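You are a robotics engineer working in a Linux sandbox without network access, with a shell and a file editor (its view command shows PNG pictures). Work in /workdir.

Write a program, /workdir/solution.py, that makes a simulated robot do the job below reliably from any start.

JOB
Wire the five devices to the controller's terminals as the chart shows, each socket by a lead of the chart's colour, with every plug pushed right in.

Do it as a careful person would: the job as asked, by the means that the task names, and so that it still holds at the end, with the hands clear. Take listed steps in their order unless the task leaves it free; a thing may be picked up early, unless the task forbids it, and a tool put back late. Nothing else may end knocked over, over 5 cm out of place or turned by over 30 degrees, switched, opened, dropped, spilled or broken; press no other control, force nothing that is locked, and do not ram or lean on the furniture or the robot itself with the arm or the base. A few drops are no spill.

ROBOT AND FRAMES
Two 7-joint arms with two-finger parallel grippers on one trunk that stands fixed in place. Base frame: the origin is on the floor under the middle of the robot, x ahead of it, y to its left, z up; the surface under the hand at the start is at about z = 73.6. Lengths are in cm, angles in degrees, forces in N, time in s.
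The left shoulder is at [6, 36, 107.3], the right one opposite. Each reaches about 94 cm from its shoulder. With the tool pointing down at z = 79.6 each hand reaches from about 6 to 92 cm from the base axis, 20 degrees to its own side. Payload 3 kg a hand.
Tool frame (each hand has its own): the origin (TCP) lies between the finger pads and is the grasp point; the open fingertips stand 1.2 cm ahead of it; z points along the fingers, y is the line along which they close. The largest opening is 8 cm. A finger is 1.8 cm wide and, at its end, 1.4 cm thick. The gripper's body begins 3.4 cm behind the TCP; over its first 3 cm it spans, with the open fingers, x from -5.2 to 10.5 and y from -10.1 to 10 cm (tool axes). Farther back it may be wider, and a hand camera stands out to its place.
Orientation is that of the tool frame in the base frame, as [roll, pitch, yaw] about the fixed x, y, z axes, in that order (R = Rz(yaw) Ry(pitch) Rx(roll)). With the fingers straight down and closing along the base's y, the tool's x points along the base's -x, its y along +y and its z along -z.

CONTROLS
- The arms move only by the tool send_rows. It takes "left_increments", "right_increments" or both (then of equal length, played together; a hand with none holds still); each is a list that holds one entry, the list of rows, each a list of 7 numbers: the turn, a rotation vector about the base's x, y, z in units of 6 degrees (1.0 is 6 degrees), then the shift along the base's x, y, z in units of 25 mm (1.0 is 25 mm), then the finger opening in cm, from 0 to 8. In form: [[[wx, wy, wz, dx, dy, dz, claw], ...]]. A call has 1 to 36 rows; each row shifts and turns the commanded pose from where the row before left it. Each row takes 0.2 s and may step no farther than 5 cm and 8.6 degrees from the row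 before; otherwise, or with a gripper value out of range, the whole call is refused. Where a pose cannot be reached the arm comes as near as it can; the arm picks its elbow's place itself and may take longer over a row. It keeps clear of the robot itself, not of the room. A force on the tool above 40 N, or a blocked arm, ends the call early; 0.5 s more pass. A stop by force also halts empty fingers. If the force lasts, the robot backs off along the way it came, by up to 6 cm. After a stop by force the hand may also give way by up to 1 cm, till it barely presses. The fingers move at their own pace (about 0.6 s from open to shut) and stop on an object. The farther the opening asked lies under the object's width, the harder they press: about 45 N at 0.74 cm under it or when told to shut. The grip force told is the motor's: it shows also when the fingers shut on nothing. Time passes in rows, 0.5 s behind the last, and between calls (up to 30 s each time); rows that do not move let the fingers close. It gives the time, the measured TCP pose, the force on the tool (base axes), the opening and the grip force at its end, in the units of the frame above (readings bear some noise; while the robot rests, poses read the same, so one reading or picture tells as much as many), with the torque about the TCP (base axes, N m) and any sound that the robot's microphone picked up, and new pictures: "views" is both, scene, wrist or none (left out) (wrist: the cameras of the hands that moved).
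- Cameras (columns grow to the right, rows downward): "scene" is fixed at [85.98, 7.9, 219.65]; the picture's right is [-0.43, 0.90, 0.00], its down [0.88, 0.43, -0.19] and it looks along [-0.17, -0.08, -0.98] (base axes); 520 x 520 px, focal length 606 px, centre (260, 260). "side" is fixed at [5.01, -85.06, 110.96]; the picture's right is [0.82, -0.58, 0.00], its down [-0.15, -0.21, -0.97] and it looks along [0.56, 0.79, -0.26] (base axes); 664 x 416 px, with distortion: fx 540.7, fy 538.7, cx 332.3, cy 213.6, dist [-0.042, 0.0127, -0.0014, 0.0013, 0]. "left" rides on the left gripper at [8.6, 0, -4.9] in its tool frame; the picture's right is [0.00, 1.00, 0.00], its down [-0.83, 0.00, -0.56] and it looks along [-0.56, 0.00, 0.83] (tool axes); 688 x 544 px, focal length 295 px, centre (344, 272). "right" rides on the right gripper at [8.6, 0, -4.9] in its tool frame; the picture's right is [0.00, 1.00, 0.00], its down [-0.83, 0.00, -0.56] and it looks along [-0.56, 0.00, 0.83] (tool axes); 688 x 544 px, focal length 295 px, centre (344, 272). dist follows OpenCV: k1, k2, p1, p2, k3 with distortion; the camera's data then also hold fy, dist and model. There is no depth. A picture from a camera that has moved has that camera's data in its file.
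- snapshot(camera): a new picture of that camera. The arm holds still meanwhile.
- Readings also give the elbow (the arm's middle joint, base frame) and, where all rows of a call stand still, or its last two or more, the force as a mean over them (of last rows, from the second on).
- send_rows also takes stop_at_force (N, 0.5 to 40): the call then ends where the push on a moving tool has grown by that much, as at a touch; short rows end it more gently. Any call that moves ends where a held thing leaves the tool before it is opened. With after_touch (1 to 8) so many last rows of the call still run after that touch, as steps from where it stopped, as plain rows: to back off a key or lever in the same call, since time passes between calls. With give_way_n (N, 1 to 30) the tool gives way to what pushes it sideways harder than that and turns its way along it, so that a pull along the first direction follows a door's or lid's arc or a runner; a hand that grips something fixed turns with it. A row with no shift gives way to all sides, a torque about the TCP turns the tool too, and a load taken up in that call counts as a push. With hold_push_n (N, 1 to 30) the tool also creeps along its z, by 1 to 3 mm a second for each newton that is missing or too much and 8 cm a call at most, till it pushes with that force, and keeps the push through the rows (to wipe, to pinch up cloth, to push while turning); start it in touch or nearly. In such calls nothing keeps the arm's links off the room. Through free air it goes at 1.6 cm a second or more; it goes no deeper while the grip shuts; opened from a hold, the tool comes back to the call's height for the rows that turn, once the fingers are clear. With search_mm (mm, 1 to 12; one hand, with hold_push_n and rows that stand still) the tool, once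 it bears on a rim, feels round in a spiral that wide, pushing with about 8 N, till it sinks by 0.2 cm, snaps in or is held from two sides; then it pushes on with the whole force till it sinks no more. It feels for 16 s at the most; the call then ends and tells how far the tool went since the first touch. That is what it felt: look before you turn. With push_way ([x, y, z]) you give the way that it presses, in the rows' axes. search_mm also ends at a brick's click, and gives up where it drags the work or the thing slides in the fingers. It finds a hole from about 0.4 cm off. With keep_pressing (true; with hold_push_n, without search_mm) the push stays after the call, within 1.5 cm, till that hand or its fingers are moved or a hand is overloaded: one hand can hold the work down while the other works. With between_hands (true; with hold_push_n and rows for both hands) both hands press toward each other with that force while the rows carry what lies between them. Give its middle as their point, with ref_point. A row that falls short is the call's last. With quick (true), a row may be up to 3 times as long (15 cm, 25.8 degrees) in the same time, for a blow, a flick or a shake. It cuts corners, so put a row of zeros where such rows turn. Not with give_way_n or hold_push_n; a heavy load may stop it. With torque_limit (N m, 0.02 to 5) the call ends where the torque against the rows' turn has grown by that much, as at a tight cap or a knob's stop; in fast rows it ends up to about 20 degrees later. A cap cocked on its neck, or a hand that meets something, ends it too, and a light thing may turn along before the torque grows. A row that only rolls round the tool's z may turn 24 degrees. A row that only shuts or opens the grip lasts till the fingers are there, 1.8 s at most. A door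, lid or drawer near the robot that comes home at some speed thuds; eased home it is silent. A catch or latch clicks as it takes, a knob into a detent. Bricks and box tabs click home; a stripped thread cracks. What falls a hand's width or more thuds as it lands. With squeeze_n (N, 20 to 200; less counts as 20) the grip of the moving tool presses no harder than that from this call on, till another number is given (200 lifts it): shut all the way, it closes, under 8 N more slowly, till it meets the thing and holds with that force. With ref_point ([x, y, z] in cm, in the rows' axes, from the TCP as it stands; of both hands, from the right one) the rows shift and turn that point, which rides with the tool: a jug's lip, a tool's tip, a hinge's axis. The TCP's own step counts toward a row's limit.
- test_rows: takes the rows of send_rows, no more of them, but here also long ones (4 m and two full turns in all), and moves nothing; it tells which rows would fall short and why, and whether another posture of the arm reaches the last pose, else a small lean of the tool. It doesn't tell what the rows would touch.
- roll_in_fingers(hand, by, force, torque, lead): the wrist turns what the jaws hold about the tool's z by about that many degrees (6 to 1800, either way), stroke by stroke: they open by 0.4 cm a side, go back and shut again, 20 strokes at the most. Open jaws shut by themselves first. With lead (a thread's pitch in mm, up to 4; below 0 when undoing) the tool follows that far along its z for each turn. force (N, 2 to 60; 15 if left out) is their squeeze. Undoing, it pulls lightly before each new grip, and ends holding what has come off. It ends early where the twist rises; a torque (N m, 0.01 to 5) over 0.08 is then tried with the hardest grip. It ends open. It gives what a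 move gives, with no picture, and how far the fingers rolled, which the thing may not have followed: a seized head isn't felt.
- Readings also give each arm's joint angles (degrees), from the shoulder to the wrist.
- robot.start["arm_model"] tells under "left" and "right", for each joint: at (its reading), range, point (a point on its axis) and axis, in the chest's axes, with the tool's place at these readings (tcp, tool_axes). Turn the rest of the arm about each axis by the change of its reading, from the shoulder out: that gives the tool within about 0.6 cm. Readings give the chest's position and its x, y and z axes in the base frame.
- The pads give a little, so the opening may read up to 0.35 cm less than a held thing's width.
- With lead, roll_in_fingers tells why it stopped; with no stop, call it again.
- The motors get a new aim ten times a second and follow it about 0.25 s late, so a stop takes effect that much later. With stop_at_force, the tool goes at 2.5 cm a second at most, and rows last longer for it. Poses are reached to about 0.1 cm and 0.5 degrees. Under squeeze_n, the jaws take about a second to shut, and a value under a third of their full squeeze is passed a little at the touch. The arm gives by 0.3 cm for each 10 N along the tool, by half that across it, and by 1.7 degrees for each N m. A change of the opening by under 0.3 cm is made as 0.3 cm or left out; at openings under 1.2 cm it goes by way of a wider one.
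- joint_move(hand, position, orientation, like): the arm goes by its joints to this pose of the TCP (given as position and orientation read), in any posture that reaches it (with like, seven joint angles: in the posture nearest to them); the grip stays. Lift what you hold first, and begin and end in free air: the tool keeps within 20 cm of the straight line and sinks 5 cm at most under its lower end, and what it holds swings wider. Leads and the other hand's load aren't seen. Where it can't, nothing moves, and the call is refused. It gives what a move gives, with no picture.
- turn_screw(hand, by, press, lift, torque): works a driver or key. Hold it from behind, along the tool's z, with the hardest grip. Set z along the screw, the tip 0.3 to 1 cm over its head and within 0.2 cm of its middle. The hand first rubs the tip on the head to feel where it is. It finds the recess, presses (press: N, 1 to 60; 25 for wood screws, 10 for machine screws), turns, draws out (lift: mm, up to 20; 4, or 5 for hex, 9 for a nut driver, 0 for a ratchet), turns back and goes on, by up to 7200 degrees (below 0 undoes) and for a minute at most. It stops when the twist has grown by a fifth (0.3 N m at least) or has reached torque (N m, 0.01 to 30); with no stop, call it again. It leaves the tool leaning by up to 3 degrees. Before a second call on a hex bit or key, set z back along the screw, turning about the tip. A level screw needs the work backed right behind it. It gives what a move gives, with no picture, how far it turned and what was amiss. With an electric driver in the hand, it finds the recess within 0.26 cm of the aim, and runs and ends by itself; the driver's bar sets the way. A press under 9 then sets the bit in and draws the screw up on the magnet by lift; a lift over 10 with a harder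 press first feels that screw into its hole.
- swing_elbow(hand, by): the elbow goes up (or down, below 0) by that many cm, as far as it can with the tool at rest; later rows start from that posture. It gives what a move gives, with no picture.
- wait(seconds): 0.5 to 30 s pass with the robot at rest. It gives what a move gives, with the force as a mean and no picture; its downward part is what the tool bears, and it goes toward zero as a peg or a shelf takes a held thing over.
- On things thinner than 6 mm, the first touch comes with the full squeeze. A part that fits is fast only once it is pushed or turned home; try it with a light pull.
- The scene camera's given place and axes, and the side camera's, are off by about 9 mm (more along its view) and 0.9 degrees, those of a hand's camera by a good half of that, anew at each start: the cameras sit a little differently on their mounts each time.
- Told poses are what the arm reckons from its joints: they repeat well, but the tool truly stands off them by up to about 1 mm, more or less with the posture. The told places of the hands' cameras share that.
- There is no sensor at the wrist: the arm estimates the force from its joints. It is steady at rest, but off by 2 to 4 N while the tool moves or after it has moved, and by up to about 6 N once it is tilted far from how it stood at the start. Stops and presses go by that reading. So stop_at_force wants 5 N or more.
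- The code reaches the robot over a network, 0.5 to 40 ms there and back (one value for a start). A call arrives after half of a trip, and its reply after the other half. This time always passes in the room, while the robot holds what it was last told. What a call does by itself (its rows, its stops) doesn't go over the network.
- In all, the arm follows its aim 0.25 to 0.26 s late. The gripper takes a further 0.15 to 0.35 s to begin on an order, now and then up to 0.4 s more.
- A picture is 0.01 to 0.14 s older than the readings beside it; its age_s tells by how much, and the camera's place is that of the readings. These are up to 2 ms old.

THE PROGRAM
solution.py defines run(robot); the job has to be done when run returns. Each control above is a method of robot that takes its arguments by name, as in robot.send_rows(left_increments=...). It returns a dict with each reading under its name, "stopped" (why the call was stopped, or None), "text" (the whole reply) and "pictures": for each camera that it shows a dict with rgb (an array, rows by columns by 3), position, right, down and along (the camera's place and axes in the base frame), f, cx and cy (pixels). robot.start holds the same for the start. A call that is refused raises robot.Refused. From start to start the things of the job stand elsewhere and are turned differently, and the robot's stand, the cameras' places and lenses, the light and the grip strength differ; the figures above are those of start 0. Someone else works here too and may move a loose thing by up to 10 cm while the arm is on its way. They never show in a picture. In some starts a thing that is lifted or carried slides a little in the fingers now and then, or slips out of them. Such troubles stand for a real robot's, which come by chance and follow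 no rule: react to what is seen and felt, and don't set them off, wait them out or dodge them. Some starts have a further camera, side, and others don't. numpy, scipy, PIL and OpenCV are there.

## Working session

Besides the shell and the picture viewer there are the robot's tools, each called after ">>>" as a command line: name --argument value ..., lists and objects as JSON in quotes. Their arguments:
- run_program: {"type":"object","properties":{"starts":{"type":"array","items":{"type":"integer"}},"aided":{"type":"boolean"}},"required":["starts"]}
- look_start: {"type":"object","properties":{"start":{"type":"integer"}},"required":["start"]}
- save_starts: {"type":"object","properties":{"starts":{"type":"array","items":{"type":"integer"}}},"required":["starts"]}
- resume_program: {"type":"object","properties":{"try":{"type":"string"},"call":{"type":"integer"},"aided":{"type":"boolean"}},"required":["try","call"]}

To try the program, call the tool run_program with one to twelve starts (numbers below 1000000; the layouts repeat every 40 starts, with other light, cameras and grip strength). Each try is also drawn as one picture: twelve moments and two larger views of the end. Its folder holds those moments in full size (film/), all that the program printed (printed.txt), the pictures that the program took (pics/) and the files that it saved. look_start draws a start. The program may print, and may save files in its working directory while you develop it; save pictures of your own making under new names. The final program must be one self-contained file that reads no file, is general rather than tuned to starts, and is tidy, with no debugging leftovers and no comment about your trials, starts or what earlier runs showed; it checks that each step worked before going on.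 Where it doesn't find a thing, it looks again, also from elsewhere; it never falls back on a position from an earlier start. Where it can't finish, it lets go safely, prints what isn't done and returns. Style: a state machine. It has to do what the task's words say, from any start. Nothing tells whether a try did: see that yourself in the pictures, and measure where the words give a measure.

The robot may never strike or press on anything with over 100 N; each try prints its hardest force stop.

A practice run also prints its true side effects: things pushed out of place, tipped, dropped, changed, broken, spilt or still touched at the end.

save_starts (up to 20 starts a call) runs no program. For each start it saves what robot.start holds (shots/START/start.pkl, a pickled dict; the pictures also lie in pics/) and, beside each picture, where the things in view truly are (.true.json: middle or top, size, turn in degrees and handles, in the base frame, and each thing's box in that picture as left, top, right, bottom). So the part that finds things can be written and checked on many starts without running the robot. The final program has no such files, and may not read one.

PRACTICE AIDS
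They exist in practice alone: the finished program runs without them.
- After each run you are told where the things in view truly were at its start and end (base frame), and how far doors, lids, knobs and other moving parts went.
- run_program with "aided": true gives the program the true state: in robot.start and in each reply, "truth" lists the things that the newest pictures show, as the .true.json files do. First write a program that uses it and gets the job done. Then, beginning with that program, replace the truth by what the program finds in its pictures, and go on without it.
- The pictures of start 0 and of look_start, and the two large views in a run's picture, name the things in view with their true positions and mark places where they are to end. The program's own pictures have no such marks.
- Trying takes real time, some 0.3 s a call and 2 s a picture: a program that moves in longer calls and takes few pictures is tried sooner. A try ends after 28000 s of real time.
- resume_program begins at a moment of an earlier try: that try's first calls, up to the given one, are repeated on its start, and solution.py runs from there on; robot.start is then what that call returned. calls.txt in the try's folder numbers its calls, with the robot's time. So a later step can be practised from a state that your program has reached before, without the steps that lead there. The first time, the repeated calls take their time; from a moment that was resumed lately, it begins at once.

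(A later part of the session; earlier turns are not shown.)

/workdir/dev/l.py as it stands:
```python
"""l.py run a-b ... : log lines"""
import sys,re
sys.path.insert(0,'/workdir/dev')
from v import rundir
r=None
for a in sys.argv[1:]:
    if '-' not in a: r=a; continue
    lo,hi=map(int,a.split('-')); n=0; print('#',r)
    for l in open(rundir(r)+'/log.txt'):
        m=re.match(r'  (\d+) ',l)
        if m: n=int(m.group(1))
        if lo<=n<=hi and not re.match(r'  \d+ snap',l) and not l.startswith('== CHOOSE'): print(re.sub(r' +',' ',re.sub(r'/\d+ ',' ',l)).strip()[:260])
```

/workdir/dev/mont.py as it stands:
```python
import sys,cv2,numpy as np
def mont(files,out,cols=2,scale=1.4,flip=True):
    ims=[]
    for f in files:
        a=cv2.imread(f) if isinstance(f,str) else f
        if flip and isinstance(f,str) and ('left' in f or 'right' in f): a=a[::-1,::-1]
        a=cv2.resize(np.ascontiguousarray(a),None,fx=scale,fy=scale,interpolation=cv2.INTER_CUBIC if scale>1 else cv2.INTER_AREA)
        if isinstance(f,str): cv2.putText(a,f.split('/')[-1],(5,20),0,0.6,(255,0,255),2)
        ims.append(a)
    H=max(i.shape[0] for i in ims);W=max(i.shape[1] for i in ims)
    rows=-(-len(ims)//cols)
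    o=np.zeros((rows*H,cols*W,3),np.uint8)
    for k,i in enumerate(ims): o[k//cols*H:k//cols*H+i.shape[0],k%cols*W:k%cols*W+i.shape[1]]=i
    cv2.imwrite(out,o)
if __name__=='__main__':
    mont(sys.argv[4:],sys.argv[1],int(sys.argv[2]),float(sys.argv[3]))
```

View /workdir/tmp/m.png

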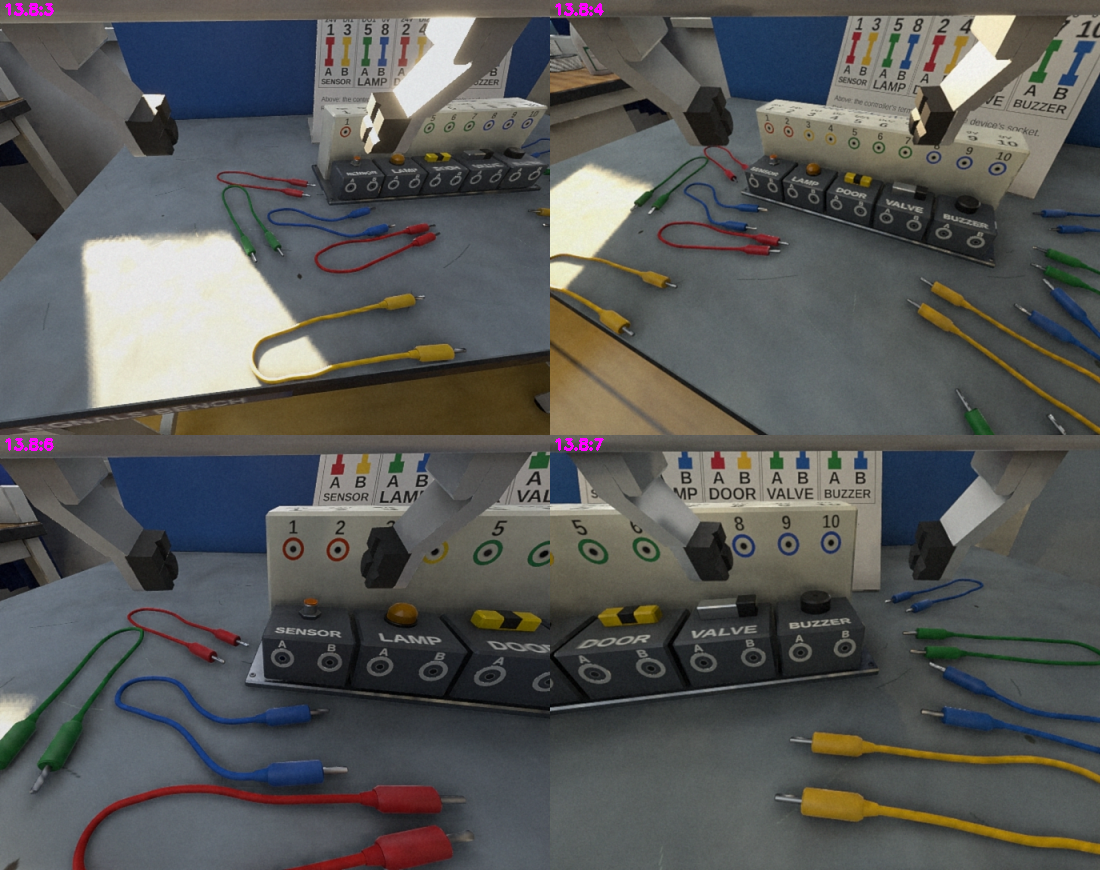

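```bash
cd /workdir && python3 dev/l.py 13.0 176-236 13.3 84-146
```

```text
# 13.0
FIT green [-3.47 33.38 0.69] y-99.8 p-0.7 d [0.08 0.04 0.05] dy0.6 dp-0.8 [0.96 0. 0.99 0. ]
177 280.6 l[-3.28 34.11 3.39] y-100 t14.7 F[2 1 1] w2.77
178 282.3 l[-3.37 34.16 1.45] y-99 t15.1 F[1 1 3] w2.77
179 283.6 l[-3.32 34.11 1.44] y-99 t15.1 F[-2 0 4] w1.18
== CARRY D2 try 1 left cost 0.20 [-3.34 34.09 1.29] y-100 t15 green None
180 291.5 l[-10.13 -3.16 30. ] y30 t-0.2 F[ 2 -2 0] w1.18
181 293.8 l[-5.7 9.45 14.92] y0 t15.2 F[0 0 0] w1.18
182 296.7 l[-5.72 9.38 4.13] y0 t15.1 F[ 2 -1 0] w1.18
== ALIGN D2 try 1 off [-0.57 0. 1. ] lean 15.1 skew 0.0
FIT green [-4.95 9.38 3.3 ] y-1.8 p-5.8 d [-0.04 -0.01 -0.01] dy-1.9 dp-5.8 [0.88 0.02]
FIT green [-4.89 9.36 3.29] y-2.8 p-7.2 d [ 0.06 -0.02 -0.01] dy-1.0 dp-1.4 [0.88 0.03]
184 298.0 l[-4.9 9.48 4.16] y3 t22.3 F[0 1 0] w1.18
185 298.9 l[-4.48 9.45 4.11] y3 t22.3 F[ 0 -1 -1] w1.18
== INSERT D2 try 1 off [-0.58 -0.03 1.03] lean 22.3 skew 2.9
186 300.4 l[-4.12 9.4 4.06] y3 t22.3 F[ 0 -1 0] w1.18 STOP asked
187 310.6 l[-3.63 9.21 3.7 ] y3 t21.3 F[-1 0 0] w1.18 STOP it sank and bears again, or is held from two sides the left tool went since the first touch: [0.49, -0.18, -0.36]
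== PRESS D2 try 1 short 1.06
188 311.6 l[-3.63 9.21 3.7 ] y3 t21.1 F[-17 2 3] w1.18
189 312.3 l[-3.62 9.2 3.71] y3 t21.0 F[-23 3 4] w1.18
190 313.0 l[-3.62 9.2 3.7 ] y3 t20.7 F[-31 4 5] w1.18
191 313.8 l[-3.62 9.22 3.71] y3 t20.7 F[-2 0 0] w1.18
FIT green [-4.02 9.28 3.36] y2.6 p-0.2 d [-2.08 -0.19 -0.02] dy2.6 dp-0.2 [0.81 0. ]
193 315.9 l[-5.74 9.47 4.06] y3 t22.5 F[ 1 -1 -2] w1.18
== ALIGN D2 try 1 off [-0.58 -0.03 1.03] lean 22.3 skew 2.9
FIT green [-4.76 9.47 3.34] y-0.3 p-0.7 d [ 0.05 -0.02 0. ] dy-0.2 dp-0.9 [0.85 0.14]
FIT green [-4.74 9.47 3.34] y-0.5 p-1.3 d [ 0.02 -0. 0. ] dy-0.2 dp-0.6 [0.85 0.14]
== SET_DOWN D2 try 1
195 320.5 l[-17.48 1.44 4.39] y80 t-0.1 F[ 3 -1 2] w1.18
196 322.0 l[-17.47 1.41 2.36] y80 t-0.1 F[ 2 -2 1] w1.18
197 323.9 l[-17.47 1.42 2.36] y80 t-0.1 F[ 2 -2 1] w1.97
198 325.5 l[-17.5 1.37 9.35] y80 t-0.1 F[1 0 1] w1.97
== CLEAR D2 try 2
199 329.3 l[-4.74 2.45 22.33] y0 t-21.0 F[ 1 -2 0] w1.97
== FIND_LEAD D2 try 2
201 332.5 l[-2.68 24.02 22.35] y0 t-21.0 F[ 2 0 -1] w1.97
203 335.0 l[ 5.98 31.98 30.03] y-0 t0.1 F[0 2 1] w1.97
205 336.9 l[-10.03 47.88 25.93] y-0 t0.0 F[ 2 -1 1] w1.97
206 339.8 r[ -2.73 -23.85 22.27] y0 t-20.9 F[ 0 -1 0] w1.97
208 343.9 r[-10.02 -48.03 26. ] y-0 t-0.2 F[0 1 0] w1.97
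== GRASP D2 try 2 left cost 3.67 [-18.02 1.56 1.29] y50 t14 green None
210 347.5 l[-18.07 1.57 8.26] y50 t13.8 F[ 0 -1 1] w2.77
FIT green [-17.41 1.93 0.9 ] y55.4 p-8.9 d [-0.1 -0.24 0.28] dy5.3 dp-7.9 [0.97 0. 0.99 0. ]
212 349.5 l[-17.72 1.42 3.53] y56 t6.3 F[ 2 -3 -1] w2.77
213 351.4 l[-17.73 1.43 1.37] y56 t6.3 F[-1 -1 0] w2.77 STOP asked
214 352.7 l[-17.74 1.43 1.37] y56 t6.3 F[ 0 -1 0] w1.16
== CARRY D2 try 2 left cost 0.11 [-17.77 1.41 1.29] y55 t6 green None
215 359.0 l[-5.61 9.52 14.96] y-0 t15.1 F[ 1 -2 0] w1.16
216 361.9 l[-5.56 9.49 3.74] y-0 t15.0 F[1 0 0] w1.16
== ALIGN D2 try 2 off [-0.55 0. 0.54] lean 15.2 skew 0.0
FIT green [-5.06 9.48 3.34] y-0.8 p-2.5 d [-0.18 -0.01 -0.02] dy-0.8 dp-2.3 [0.91 0.02]
FIT green [-5.02 9.48 3.32] y-1.2 p-2.5 d [ 0.04 -0.01 -0.02] dy-0.4 dp-0.0 [0.91 0.02]
218 363.3 l[-4.63 9.51 3.75] y1 t17.4 F[ 1 -1 0] w1.16
219 364.4 l[-4.03 9.45 3.74] y1 t17.6 F[-1 0 0] w1.16
== INSERT D2 try 2 off [-0.41 -0.01 0.54] lean 17.5 skew 1.1
220 365.5 l[-3.94 9.44 3.72] y1 t17.6 F[ 1 -2 -2] w1.16 STOP asked
221 369.3 l[-3.28 9.34 3.57] y1 t16.8 F[-2 -1 -2] w1.15 STOP it sank and bears again, or is held from two sides the left tool went since the first touch: [0.68, -0.13, -0.18]
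== PRESS D2 try 2 short 1.09
222 370.2 l[-3.27 9.34 3.57] y1 t16.7 F[-18 1 1] w1.15
223 370.9 l[-3.26 9.34 3.58] y1 t16.6 F[-25 3 2] w1.15
224 371.6 l[-3.25 9.34 3.58] y1 t16.5 F[-30 4 3] w1.15
225 372.4 l[-3.25 9.35 3.58] y1 t16.5 F[-3 -1 -2] w1.15
FIT green [-3.08 9.4 3.37] y0.6 p-0.1 d [-1.14 -0.07 -0.01] dy0.6 dp-0.1 [0.93 0.01]
227 374.4 l[-5.36 9.49 3.8 ] y1 t17.6 F[ 0 0 -1] w1.15
== ALIGN D2 try 2 off [-0.41 -0.01 0.54] lean 17.5 skew 1.1
FIT green [-4.67 9.52 3.39] y0.2 p3.3 d [ 0.13 0.04 -0.02] dy0.3 dp3.2 [0.85 0.01]
FIT green [-4.62 9.52 3.38] y0.3 p3.7 d [ 0.05 -0. -0.01] dy0.1 dp0.4 [0.85 0.01]
229 375.7 l[-4.79 9.51 3.79] y1 t13.8 F[ 1 -2 -1] w1.15
230 376.9 l[-4.16 9.36 3.82] y1 t13.6 F[ 1 0 -3] w1.15
== INSERT D2 try 2 off [-0.57 0.02 0.63] lean 13.9 skew 0.7
231 378.2 l[-3.19 9.39 3.76] y1 t14.0 F[-5 -2 -4] w1.15
== PRESS D2 try 2 short 0.85
232 379.0 l[-3. 9.37 3.74] y1 t14.1 F[-6 -2 -3] w1.15
233 379.7 l[-3. 9.36 3.74] y1 t14.1 F[-3 -2 -3] w1.15
FIT green [-2.44 9.38 3.37] y0.4 p0.0 d [-0.5 -0.09 -0. ] dy0.4 dp0.0 [0.96 0.01]
== REGRIP D2 try 2 short 0.66
235 381.4 l[-3.02 9.35 3.74] y1 t14.4 F[-1 -1 -1] w1.94
236 382.5 l[-3.57 9.52 3.72] y-0 t19.8 F[ 1 -1 0] w1.94
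# 13.3
FIT yellow [-5.78 22.68 0.63] y-66.7 p-1.1 d [ 0.02 0.02 -0. ] dy0.1 dp-1.1 [0.98 0. 0.99 0. ]
85 124.5 l[-5.87 22.84 3.47] y-67 t-0.1 F[ 1 -2 1] w2.51
86 126.0 l[-5.83 22.78 1.26] y-67 t-0.6 F[ 1 -1 2] w2.51
87 127.5 l[-5.83 22.8 1.25] y-67 t-0.6 F[ 2 -1 1] w1.21
== CARRY D1 try 2 left cost 0.13 [-5.83 22.82 1.23] y-67 t-0 yellow None
88 135.2 l[-8.1 8.5 20.26] y18 t0.1 F[ 0 -1 1] w1.21
89 136.3 l[-5.1 13.31 14.94] y0 t-0.0 F[ 1 -2 1] w1.18
90 139.2 l[-5.02 13.35 3.87] y0 t-0.0 F[ 1 -1 3] w1.18
== ALIGN D1 try 2 off [-0.14 0. 0.62] lean -0.3 skew 0.0
FIT yellow [-5.01 13.38 3.27] y0.7 p7.3 d [-0.13 0.03 0.01] dy0.6 dp7.0 [0.99 0.02]
FIT yellow [-5.03 13.38 3.28] y0.8 p7.1 d [-0.02 0. 0.01] dy0.1 dp-0.2 [0.99 0.02]
92 140.8 l[-3.98 13.23 4.01] y-1 t-7.4 F[1 0 2] w1.18
93 141.8 l[-3.47 13.25 4.01] y-1 t-6.8 F[1 0 2] w1.18
== INSERT D1 try 2 off [0.01 0.03 0.59] lean -7.1 skew -0.7
94 143.0 l[-3.21 13.32 3.99] y-1 t-7.0 F[-1 0 4] w1.18 STOP asked
95 146.7 l[-2.26 13.23 4.11] y0 t-7.5 F[0 0 2] w1.18 STOP it sank and bears again, or is held from two sides the left tool went since the first touch: [0.91, 0.05, 0.08]
== PRESS D1 try 2 short 0.70
96 147.6 l[-2.22 13.22 4.12] y0 t-7.8 F[-16 0 6] w1.18
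97 148.3 l[-2.12 13.21 4.11] y0 t-7.8 F[-21 1 7] w1.18
98 149.0 l[-2.03 13.2 4.09] y0 t-8.0 F[-23 1 4] w1.18
99 149.7 l[-2. 13.2 4.08] y0 t-8.0 F[-26 1 6] w1.18
100 150.4 l[-1.99 13.2 4.09] y0 t-8.2 F[-28 1 5] w1.18
101 151.1 l[-1.99 13.2 4.08] y0 t-8.0 F[-1 -2 1] w1.18
FIT yellow [-1.85 13.26 3.39] y1.2 p0.3 d [ 0.09 -0.03 0.01] dy1.2 dp0.3 [1. 0.04]
== REGRIP D1 try 2 short 0.43
103 152.6 l[-2.02 13.2 4.07] y1 t-8.3 F[-2 -2 2] w1.98
104 153.7 l[-2.5 13.29 3.71] y-0 t-0.1 F[ 1 -1 2] w1.98
105 155.0 l[-2.5 13.28 3.7 ] y-0 t-0.1 F[ 1 -2 2] w1.18
== PRESS D1 try 2 short 0.43
106 155.9 l[-2.49 13.25 3.7 ] y-0 t-0.3 F[-17 0 6] w1.18
107 156.6 l[-2.43 13.24 3.68] y0 t-0.6 F[-25 0 5] w1.18
108 157.3 l[-2.32 13.23 3.63] y0 t-0.7 F[-27 0 4] w1.18
109 158.0 l[-2.26 13.23 3.64] y0 t-0.8 F[-27 1 3] w1.18
110 158.7 l[-2.2 13.24 3.62] y0 t-0.8 F[-27 1 3] w1.18
111 159.4 l[-2.1 13.26 3.62] y-0 t-0.8 F[-28 -1 2] w1.18
112 160.1 l[-2.02 13.23 3.64] y0 t-0.8 F[-28 1 2] w1.18
113 160.8 l[-1.95 13.25 3.64] y-0 t-0.8 F[-27 0 2] w1.18
114 161.5 l[-1.87 13.23 3.65] y0 t-0.8 F[-28 2 2] w1.18
115 162.2 l[-1.79 13.23 3.63] y0 t-0.8 F[-28 1 2] w1.18
116 162.9 l[-1.66 13.24 3.63] y0 t-0.8 F[-28 1 3] w1.18
117 163.6 l[-1.66 13.25 3.63] y-0 t-0.8 F[ 0 -1 2] w1.18
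FIT yellow [-1.9 13.26 3.39] y0.6 p0.5 d [ 0.04 -0.03 0.01] dy0.6 dp0.5 [1. 0.03]
== REGRIP D1 try 2 short -0.41
119 164.8 l[-1.67 13.25 3.63] y-0 t-0.7 F[ 0 -1 2] w1.98
120 165.7 l[-2.09 13.27 3.7 ] y-0 t-0.2 F[ 1 -1 1] w1.98
121 167.0 l[-2.1 13.28 3.7 ] y-0 t-0.3 F[ 0 -1 1] w1.18
== PRESS D1 try 2 short 0.10
122 167.9 l[-2.09 13.26 3.71] y0 t-0.5 F[-18 2 5] w1.18
123 168.7 l[-2.08 13.24 3.69] y0 t-0.4 F[-24 2 6] w1.18
124 169.3 l[-2.07 13.24 3.69] y0 t-0.6 F[-26 3 5] w1.18
125 170.1 l[-2.07 13.24 3.69] y0 t-0.6 F[0 0 2] w1.18
FIT yellow [-1.92 13.27 3.39] y0.9 p0.4 d [ 0.02 -0.02 0. ] dy0.9 dp0.4 [0.99 0.02]
== REGRIP D1 try 2 short 0.07
127 171.5 l[-2.07 13.24 3.69] y0 t-0.6 F[ 1 -1 1] w1.98
128 172.4 l[-2.15 13.23 3.71] y0 t0.3 F[ 2 -1 0] w1.98
129 173.7 l[-2.14 13.24 3.71] y0 t0.2 F[ 2 -1 0] w1.18
== PRESS D1 try 2 short 0.10
130 174.6 l[-2.14 13.22 3.72] y0 t-0.0 F[-16 1 4] w1.18
131 175.3 l[-2.12 13.21 3.69] y0 t-0.2 F[-22 2 5] w1.18
132 176.0 l[-2.06 13.21 3.63] y0 t-0.5 F[-25 2 4] w1.18
133 176.7 l[-1.98 13.21 3.6 ] y0 t-0.5 F[-25 3 4] w1.18
134 177.4 l[-1.82 13.21 3.61] y0 t-0.5 F[-25 3 2] w1.18
135 178.1 l[-1.69 13.22 3.62] y0 t-0.5 F[-27 3 2] w1.18
136 178.8 l[-1.58 13.23 3.6 ] y0 t-0.5 F[-27 3 3] w1.18
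137 179.5 l[-1.57 13.23 3.59] y0 t-0.5 F[0 0 1] w1.18
138 182.0 l[-5.3 13.28 3.62] y0 t0.1 F[ 2 -1 1] w1.18
== ALIGN D1 try 2 off [-0.4 0.04 0.33] lean 0.2 skew 0.2
FIT yellow [-5.54 13.28 3.31] y0.9 p3.7 d [-0.63 -0.04 0.02] dy0.8 dp3.8 [0.99 0.02]
FIT yellow [-5.57 13.28 3.33] y1.0 p3.5 d [-0.03 0. 0.02] dy0.1 dp-0.2 [0.99 0.01]
140 183.7 l[-3.76 13.25 3.66] y-1 t-3.3 F[ 1 -1 1] w1.18
141 184.8 l[-3.21 13.3 3.66] y-1 t-3.3 F[1 0 3] w1.18
== INSERT D1 try 2 off [0.26 0. 0.29] lean -3.4 skew -0.7
142 186.2 l[-2.78 13.25 3.76] y-0 t-3.3 F[0 0 4] w1.18 STOP asked
143 188.9 l[-2.02 13.27 3.77] y-1 t-3.7 F[ 0 -1 2] w1.18 STOP it sank and bears again, or is held from two sides the left tool went since the first touch: [0.76, 0.09, 0.03]
== PRESS D1 try 2 short 0.66
144 189.8 l[-1.98 13.28 3.75] y-1 t-3.9 F[-15 -1 5] w1.18
145 190.5 l[-1.78 13.26 3.7 ] y-0 t-3.9 F[-19 0 5] w1.18
146 191.2 l[-1.74 13.27 3.7 ] y-0 t-4.0 F[-22 1 4] w1.18
```

```bash
cd /workdir && python3 dev/l.py 13.3 147-151; grep -h RELEASE runs/013_*/log.txt | awk '{printf "%s:%s ",$3,$7}'; python3 dev/v.py 13.3 4 1.4 crop=220,100,470,340 91 102 118 139 13.0:183 192 194 217 226 228 234 13.13:118
```

```text
# 13.3
147 191.9 l[-1.49 13.25 3.7 ] y-0 t-3.8 F[-21 0 4] w1.18 heard: snap
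148 192.6 l[-1.49 13.26 3.69] y-0 t-3.5 F[ 0 -2 1] w1.18
== RELEASE D1 try 2 short 0.12
149 194.2 l[-1.53 13.24 3.67] y-0 t-3.8 F[-1 -2 1] w1.98
150 195.7 l[-1.09 13.24 10.68] y-0 t-3.9 F[ 1 -2 2] w1.98
== FIND_END T2 try 1
151 197.7 l[-4.66 6.33 22.37] y-0 t-20.9 F[ 1 -2 3] w1.98
D0:0.08 T0:0.10 D1:0.11 T2:0.08 D2:-0.12 T4:0.05 D3:0.22 T7:0.05 D4:0.09 T1:0.11 D5:0.11 T3:0.13 D6:-0.01 T5:0.09 D7:0.07 T8:0.13 D8:-0.09 T6:0.15 D9:0.11 T9:0.05 D0:0.16 T0:0.18 D1:0.11 T2:0.23 D2:0.06 T4:0.14 D3:0.23 T7:0.15 D4:0.10 T1:0.16 D5:0.20 T3:0.31 D6:0.18 T5:0.00 D7:-0.16 T8:0.16 D8:-0.11 D8:-0.01 D8:0.18 D9:-0.42 T9:-0.45 D0:0.12 T0:0.19 D1:0.12 T2:0.16 D2:0.03 T4:0.04 D3:0.02 T7:0.19 D4:-0.05 T1:0.18 D5:0.17 T3:0.25 D6:-0.01 T5:0.15 D7:-0.10 T8:0.18 D8:-0.19 T6:0.13 D9:0.12 T9:0.11 
```

View /workdir/tmp/m.png

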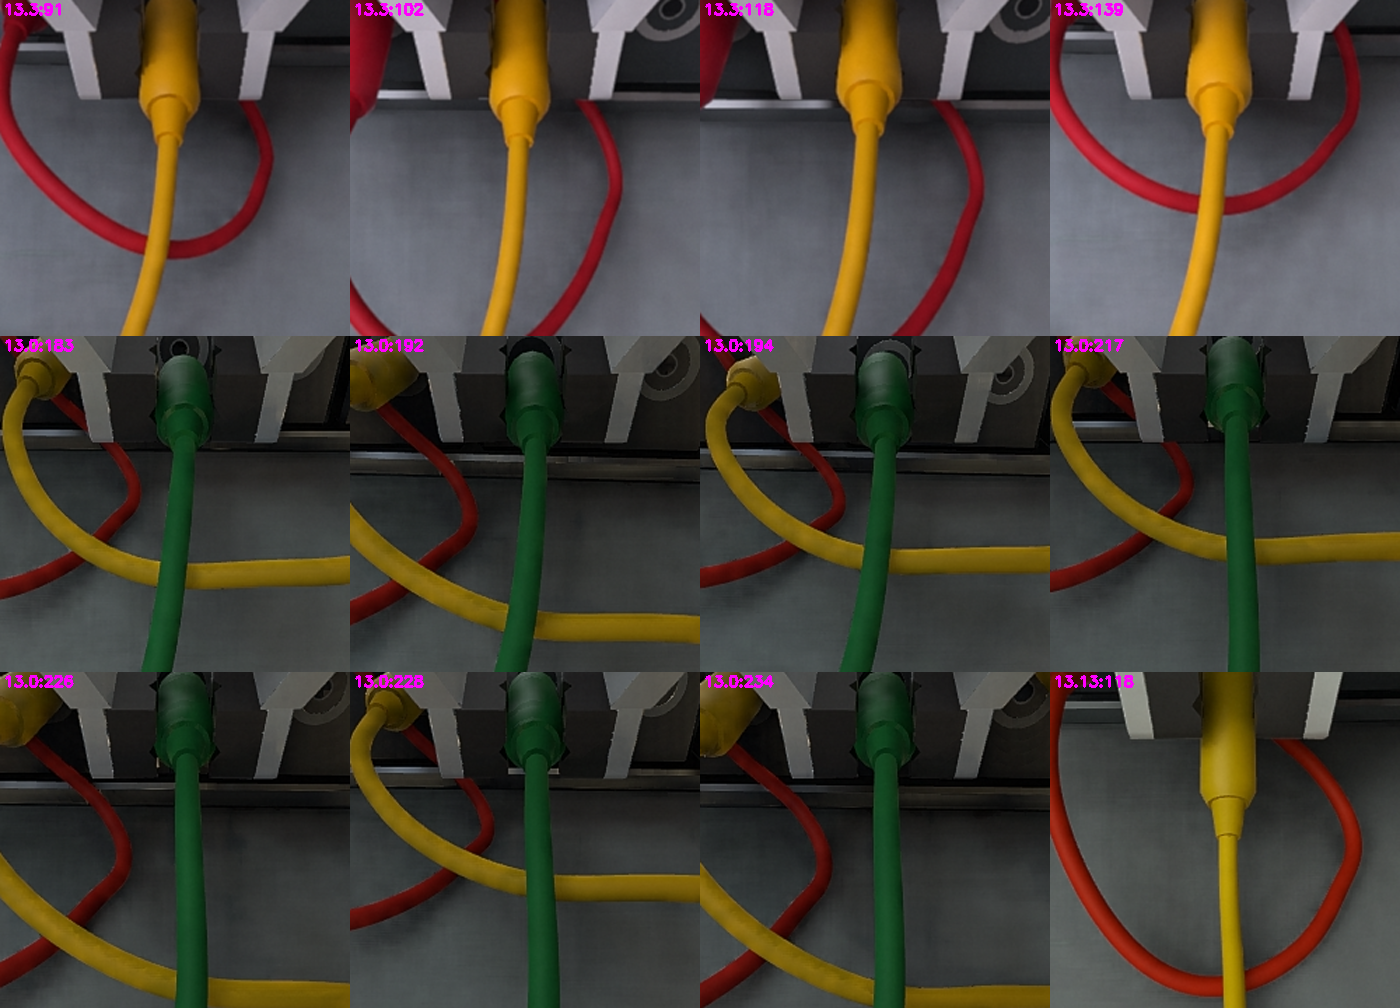

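```bash
cd /workdir && python3 dev/v.py 13.3 4 1.4 crop=220,0,470,240 91 102 139 crop=200,100,450,340 79 crop=220,0,470,240 13.13:118 124 130 469 487 498 523 crop=200,100,450,340 457; python3 dev/l.py 13.13 111-135 462-530
```

```text
# 13.13
FIT yellow [-9.93 24.92 0.53] y-74.5 p-0.1 d [-0.02 -0.01 -0.06] dy0.1 dp-0.1 [0.99 0. 1. 0. ]
112 177.2 l[-9.96 25.09 3.44] y-74 t-0.5 F[ 0 -1 1] w2.77
113 178.7 l[-9.9 25.06 1.32] y-75 t-0.1 F[ 1 -1 1] w2.77
114 180.0 l[-9.9 25.07 1.3 ] y-75 t-0.1 F[ 0 -1 1] w1.10
== CARRY D1 try 2 left cost 0.15 [-9.98 25.1 1.23] y-74 t-0 yellow None
115 187.7 l[-6.91 9.17 18.56] y12 t0.1 F[ 0 -1 0] w1.06
116 188.6 l[-4.86 12.45 14.95] y0 t0.1 F[-1 0 2] w1.06
117 191.5 l[-4.81 12.43 3.86] y0 t0.1 F[ 0 -1 0] w1.06
== ALIGN D1 try 2 off [-0.1 0. 0.71] lean 0.1 skew 0.0
FIT yellow [-5.49 12.34 3.09] y0.1 p-5.0 d [-0.78 -0.09 -0.06] dy-0.2 dp-5.1 [0.91 0.05]
FIT yellow [-5.78 12.35 3.02] y0.0 p4.4 d [-0.3 0. -0.07] dy-0.0 dp9.4 [0.91 0.01]
119 193.5 l[-2.98 12.53 3.96] y0 t-4.4 F[0 0 0] w1.06
120 194.6 l[-2.65 12.49 3.67] y0 t-4.9 F[-9 1 0] w1.06
== INSERT D1 try 2 off [ 0.98 -0.08 0.84] lean -4.3 skew 0.2
121 195.8 l[-2.4 12.46 3.49] y0 t-5.3 F[ 0 -1 2] w1.06 STOP asked
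122 203.5 l[-2.15 12.59 3.53] y-0 t-5.5 F[-1 -2 1] w1.10 STOP it sank and bears again, or is held from two sides the left tool went since the first touch: [-0.02, 0.13, 0.11]
123 205.2 l[-3.65 12.5 3.94] y0 t-4.4 F[0 0 1] w1.10
== ALIGN D1 try 2 off [ 0.98 -0.08 0.84] lean -4.3 skew 0.2
FIT yellow [-4.97 12.43 3.11] y-1.3 p-0.3 d [-0.29 0.02 -0.07] dy-1.2 dp-0.2 [0.91 0.01]
FIT yellow [-4.9 12.43 3.04] y-1.5 p1.1 d [ 0.07 0. -0.07] dy-0.3 dp1.4 [0.92 0.01]
125 206.6 l[-2.71 12.53 4. ] y2 t-5.2 F[1 0 1] w1.10
126 207.7 l[-2.3 12.48 3.91] y2 t-5.8 F[-6 0 0] w1.06
== INSERT D1 try 2 off [ 1.18 -0.07 0.99] lean -5.5 skew 1.7
127 208.9 l[-2.16 12.43 3.77] y2 t-6.5 F[ 0 -1 2] w1.06 STOP asked
128 224.5 l[-1.77 12.24 3.52] y3 t-6.0 F[ 0 -2 0] w1.10 STOP it sank and bears again, or is held from two sides the left tool went since the first touch: [0.37, -0.14, -0.18]
129 226.2 l[-3.44 12.51 4.07] y2 t-5.7 F[ 1 -2 1] w1.10
== ALIGN D1 try 2 off [ 1.18 -0.07 0.99] lean -5.5 skew 1.7
FIT yellow [-4.95 12.3 3.14] y3.5 p0.4 d [-0.24 -0.11 -0.06] dy3.6 dp0.6 [0.92 0.01]
FIT yellow [-4.9 12.3 3.08] y4.2 p2.2 d [ 0.05 -0. -0.06] dy0.7 dp1.8 [0.93 0. ]
131 227.8 l[-2.48 12.52 4.05] y-2 t-7.8 F[0 0 1] w1.10
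132 228.9 l[-1.99 12.37 4. ] y-3 t-7.7 F[-5 -2 0] w1.10
== INSERT D1 try 2 off [ 1.36 -0.17 1.13] lean -7.9 skew -2.7
133 230.1 l[-1.96 12.36 3.97] y-3 t-7.8 F[-4 -1 1] w1.10 STOP asked
134 247.2 l[-1.42 12.45 4. ] y-3 t-8.0 F[-7 -5 4] w1.06 the left tool went since the first touch: [0.5, 0.08, -0.05]
135 248.9 l[-3.02 12.82 3.97] y-3 t-8.0 F[ 1 -1 2] w1.06
== ALIGN D1 try 2 off [ 1.36 -0.17 1.13] lean -7.9 skew -2.7
== SET_DOWN D1 try 2
# 13.13
FIT blue [ 5.47 26.25 0.42] y-58.8 p1.0 d [ 0.01 0.09 -0.17] dy0.1 dp1.0 [1. 0. 1. 0.]
463 816.3 l[ 5.4 26.46 3.38] y-58 t-0.4 F[ 0 -1 0] w2.81
464 817.8 l[ 5.29 26.43 1.29] y-59 t0.0 F[ 0 -2 0] w2.81
465 819.1 l[ 5.3 26.43 1.3 ] y-59 t0.0 F[ 0 -2 0] w1.10
== CARRY D3 try 1 left cost 0.12 [ 5.33 26.48 1.23] y-59 t-0 blue None
466 826.9 l[-10.1 -8.71 31.99] y30 t-0.1 F[-1 -2 0] w1.10
467 829.3 l[-4.96 5.31 14.98] y0 t0.1 F[-1 -1 -1] w1.10
468 832.2 l[-4.92 5.27 3.93] y0 t0.1 F[-1 -2 -1] w1.10
== ALIGN D3 try 1 off [-0.11 0. 0.71] lean 0.2 skew 0.0
FIT blue [-4.93 5.17 3.21] y-0.3 p-1.4 d [-0.12 -0.1 -0.01] dy-0.6 dp-1.3 [0.99 0. ]
FIT blue [-4.92 5.17 3.2 ] y-0.4 p-1.3 d [ 0.01 -0. -0.01] dy-0.1 dp0.1 [0.99 0. ]
470 833.6 l[-3.97 5.45 3.86] y1 t1.1 F[-2 -2 0] w1.10
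471 834.7 l[-3.42 5.35 3.9 ] y0 t1.6 F[-1 -1 0] w1.10
== INSERT D3 try 1 off [-0. -0.1 0.73] lean 1.4 skew 0.6
472 836.0 l[-2.4 5.39 3.81] y0 t1.3 F[-6 1 -1] w1.10
== PRESS D3 try 1 short 0.85
473 836.9 l[-2.24 5.41 3.8 ] y0 t1.2 F[-12 0 0] w1.10
474 837.8 l[-2.1 5.4 3.84] y0 t1.1 F[-19 0 1] w1.10
475 838.5 l[-2.01 5.38 3.83] y0 t0.9 F[-24 1 3] w1.10
476 839.3 l[-1.91 5.39 3.8 ] y0 t0.8 F[-26 1 3] w1.10
477 840.0 l[-1.79 5.39 3.85] y0 t0.8 F[-26 3 4] w1.10
478 840.7 l[-1.67 5.39 3.84] y0 t0.8 F[-26 2 5] w1.10
479 841.4 l[-1.6 5.4 3.83] y0 t0.8 F[-26 3 4] w1.10
480 842.1 l[-1.52 5.4 3.81] y0 t0.8 F[-27 3 3] w1.10
481 842.8 l[-1.38 5.4 3.81] y0 t0.9 F[-28 2 3] w1.10
482 843.5 l[-1.38 5.4 3.81] y0 t0.9 F[-28 2 3] w1.10
483 844.2 l[-1.29 5.39 3.84] y0 t0.9 F[-29 2 3] w1.10
484 845.0 l[-1.25 5.39 3.84] y0 t0.9 F[-31 2 3] w1.10
485 845.7 l[-1.25 5.39 3.84] y0 t0.9 F[-31 2 3] w1.10
486 846.4 l[-1.24 5.4 3.83] y1 t1.3 F[-2 -2 0] w1.10
FIT blue [-2.06 5.3 3.15] y0.1 p-0.1 d [-0.23 -0.01 -0. ] dy0.1 dp-0.1 [0.98 0. ]
== REGRIP D3 try 1 short -0.31
488 847.6 l[-1.3 5.37 3.83] y1 t1.2 F[-4 -2 0] w1.98
489 848.8 l[-1.99 5.41 3.47] y0 t0.1 F[ 0 -1 0] w1.98
490 849.9 l[-2. 5.42 3.48] y0 t-0.0 F[0 0 0] w1.06
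== PRESS D3 try 1 short 0.10
491 850.8 l[-1.99 5.41 3.5 ] y0 t-0.6 F[-18 2 4] w1.06
492 851.5 l[-1.92 5.39 3.42] y0 t-0.8 F[-23 3 4] w1.10
493 852.2 l[-1.8 5.4 3.4] y0 t-1.0 F[-25 2 3] w1.10
494 852.9 l[-1.69 5.4 3.39] y0 t-1.0 F[-25 2 3] w1.10
495 853.6 l[-1.63 5.39 3.36] y0 t-0.9 F[-26 2 3] w1.10
496 854.4 l[-1.49 5.37 3.34] y0 t-0.9 F[-27 2 2] w1.10
497 855.1 l[-1.49 5.37 3.34] y0 t-1.0 F[-3 -1 1] w1.06
FIT blue [-2.08 5.29 3.15] y0.2 p-0.1 d [-0.25 -0.02 -0. ] dy0.2 dp-0.1 [0.98 0. ]
== REGRIP D3 try 1 short -0.41
499 856.3 l[-1.53 5.35 3.34] y0 t-0.8 F[-3 -1 0] w1.98
500 857.4 l[-1.99 5.43 3.46] y-0 t-0.4 F[-1 -1 0] w1.98
501 858.8 l[-1.99 5.44 3.46] y-0 t-0.5 F[-1 -1 0] w1.06
== PRESS D3 try 1 short 0.10
502 859.7 l[-2. 5.41 3.47] y-0 t-0.7 F[-19 2 3] w1.06
503 860.4 l[-1.93 5.41 3.41] y-0 t-1.0 F[-25 3 4] w1.10
504 861.1 l[-1.81 5.4 3.39] y-0 t-1.1 F[-26 2 3] w1.10
505 861.8 l[-1.72 5.4 3.37] y-0 t-1.0 F[-26 2 3] w1.10
506 862.5 l[-1.61 5.42 3.35] y-0 t-1.0 F[-27 2 3] w1.10
507 863.2 l[-1.59 5.42 3.35] y-0 t-1.0 F[-28 2 1] w1.06
508 863.9 l[-1.47 5.42 3.32] y-0 t-0.9 F[-28 2 1] w1.10
509 864.7 l[-1.48 5.42 3.31] y-0 t-0.6 F[-4 -2 0] w1.06
FIT blue [-2.12 5.32 3.15] y-0.1 p-0.2 d [-0.29 0.01 -0.01] dy-0.1 dp-0.2 [0.98 0. ]
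== REGRIP D3 try 1 short -0.41
511 866.1 l[-1.47 5.45 3.28] y-0 t-0.4 F[-4 -1 0] w1.98
512 867.2 l[-1.97 5.39 3.52] y-0 t-0.4 F[-1 -2 0] w1.98
513 868.4 l[-1.97 5.41 3.52] y0 t-0.4 F[-1 -1 0] w1.10
== PRESS D3 try 1 short 0.10
514 869.3 l[-1.97 5.4 3.53] y0 t-0.6 F[-17 1 3] w1.10
515 870.0 l[-1.9 5.4 3.45] y0 t-0.9 F[-24 2 4] w1.10
516 870.7 l[-1.79 5.4 3.44] y0 t-1.0 F[-26 2 3] w1.10
517 871.4 l[-1.69 5.38 3.41] y0 t-1.0 F[-26 0 3] w1.10
518 872.1 l[-1.58 5.4 3.4 ] y0 t-0.9 F[-28 2 3] w1.10
519 872.8 l[-1.58 5.4 3.4 ] y0 t-0.9 F[-28 1 2] w1.06
520 873.5 l[-1.5 5.39 3.38] y0 t-0.9 F[-29 3 2] w1.06
521 874.3 l[-1.5 5.4 3.37] y0 t-0.5 F[-3 -2 0] w1.06
522 876.8 l[-4.97 5.41 3.52] y0 t-0.5 F[-1 -2 -1] w1.06
== ALIGN D3 try 1 off [-0.34 -0.09 0.36] lean -0.4 skew 0.1
FIT blue [-5.33 5.32 3.16] y-0.0 p1.5 d [-0.7 0. -0. ] dy-0.1 dp1.6 [0.99 0. ]
FIT blue [-5.33 5.32 3.16] y-0.0 p1.5 d [-0. -0. 0.] dy0.0 dp-0.0 [0.99 0. ]
524 878.3 l[-3.59 5.43 3.5 ] y0 t-1.7 F[ 0 -2 0] w1.06
525 879.4 l[-3.05 5.35 3.54] y0 t-2.3 F[-1 -1 0] w1.06
== INSERT D3 try 1 off [ 0.36 -0.09 0.37] lean -2.0 skew 0.2
526 880.7 l[-1.97 5.42 3.43] y0 t-1.8 F[-6 1 -1] w1.06
== PRESS D3 try 1 short 0.81
527 881.6 l[-1.78 5.41 3.43] y0 t-1.9 F[-12 1 1] w1.06
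528 882.6 l[-1.62 5.39 3.44] y0 t-1.8 F[-21 3 3] w1.06
529 883.3 l[-1.52 5.38 3.42] y0 t-1.8 F[-22 2 2] w1.06
530 884.0 l[-1.39 5.38 3.42] y0 t-1.5 F[-25 2 2] w1.06 heard: snap
```

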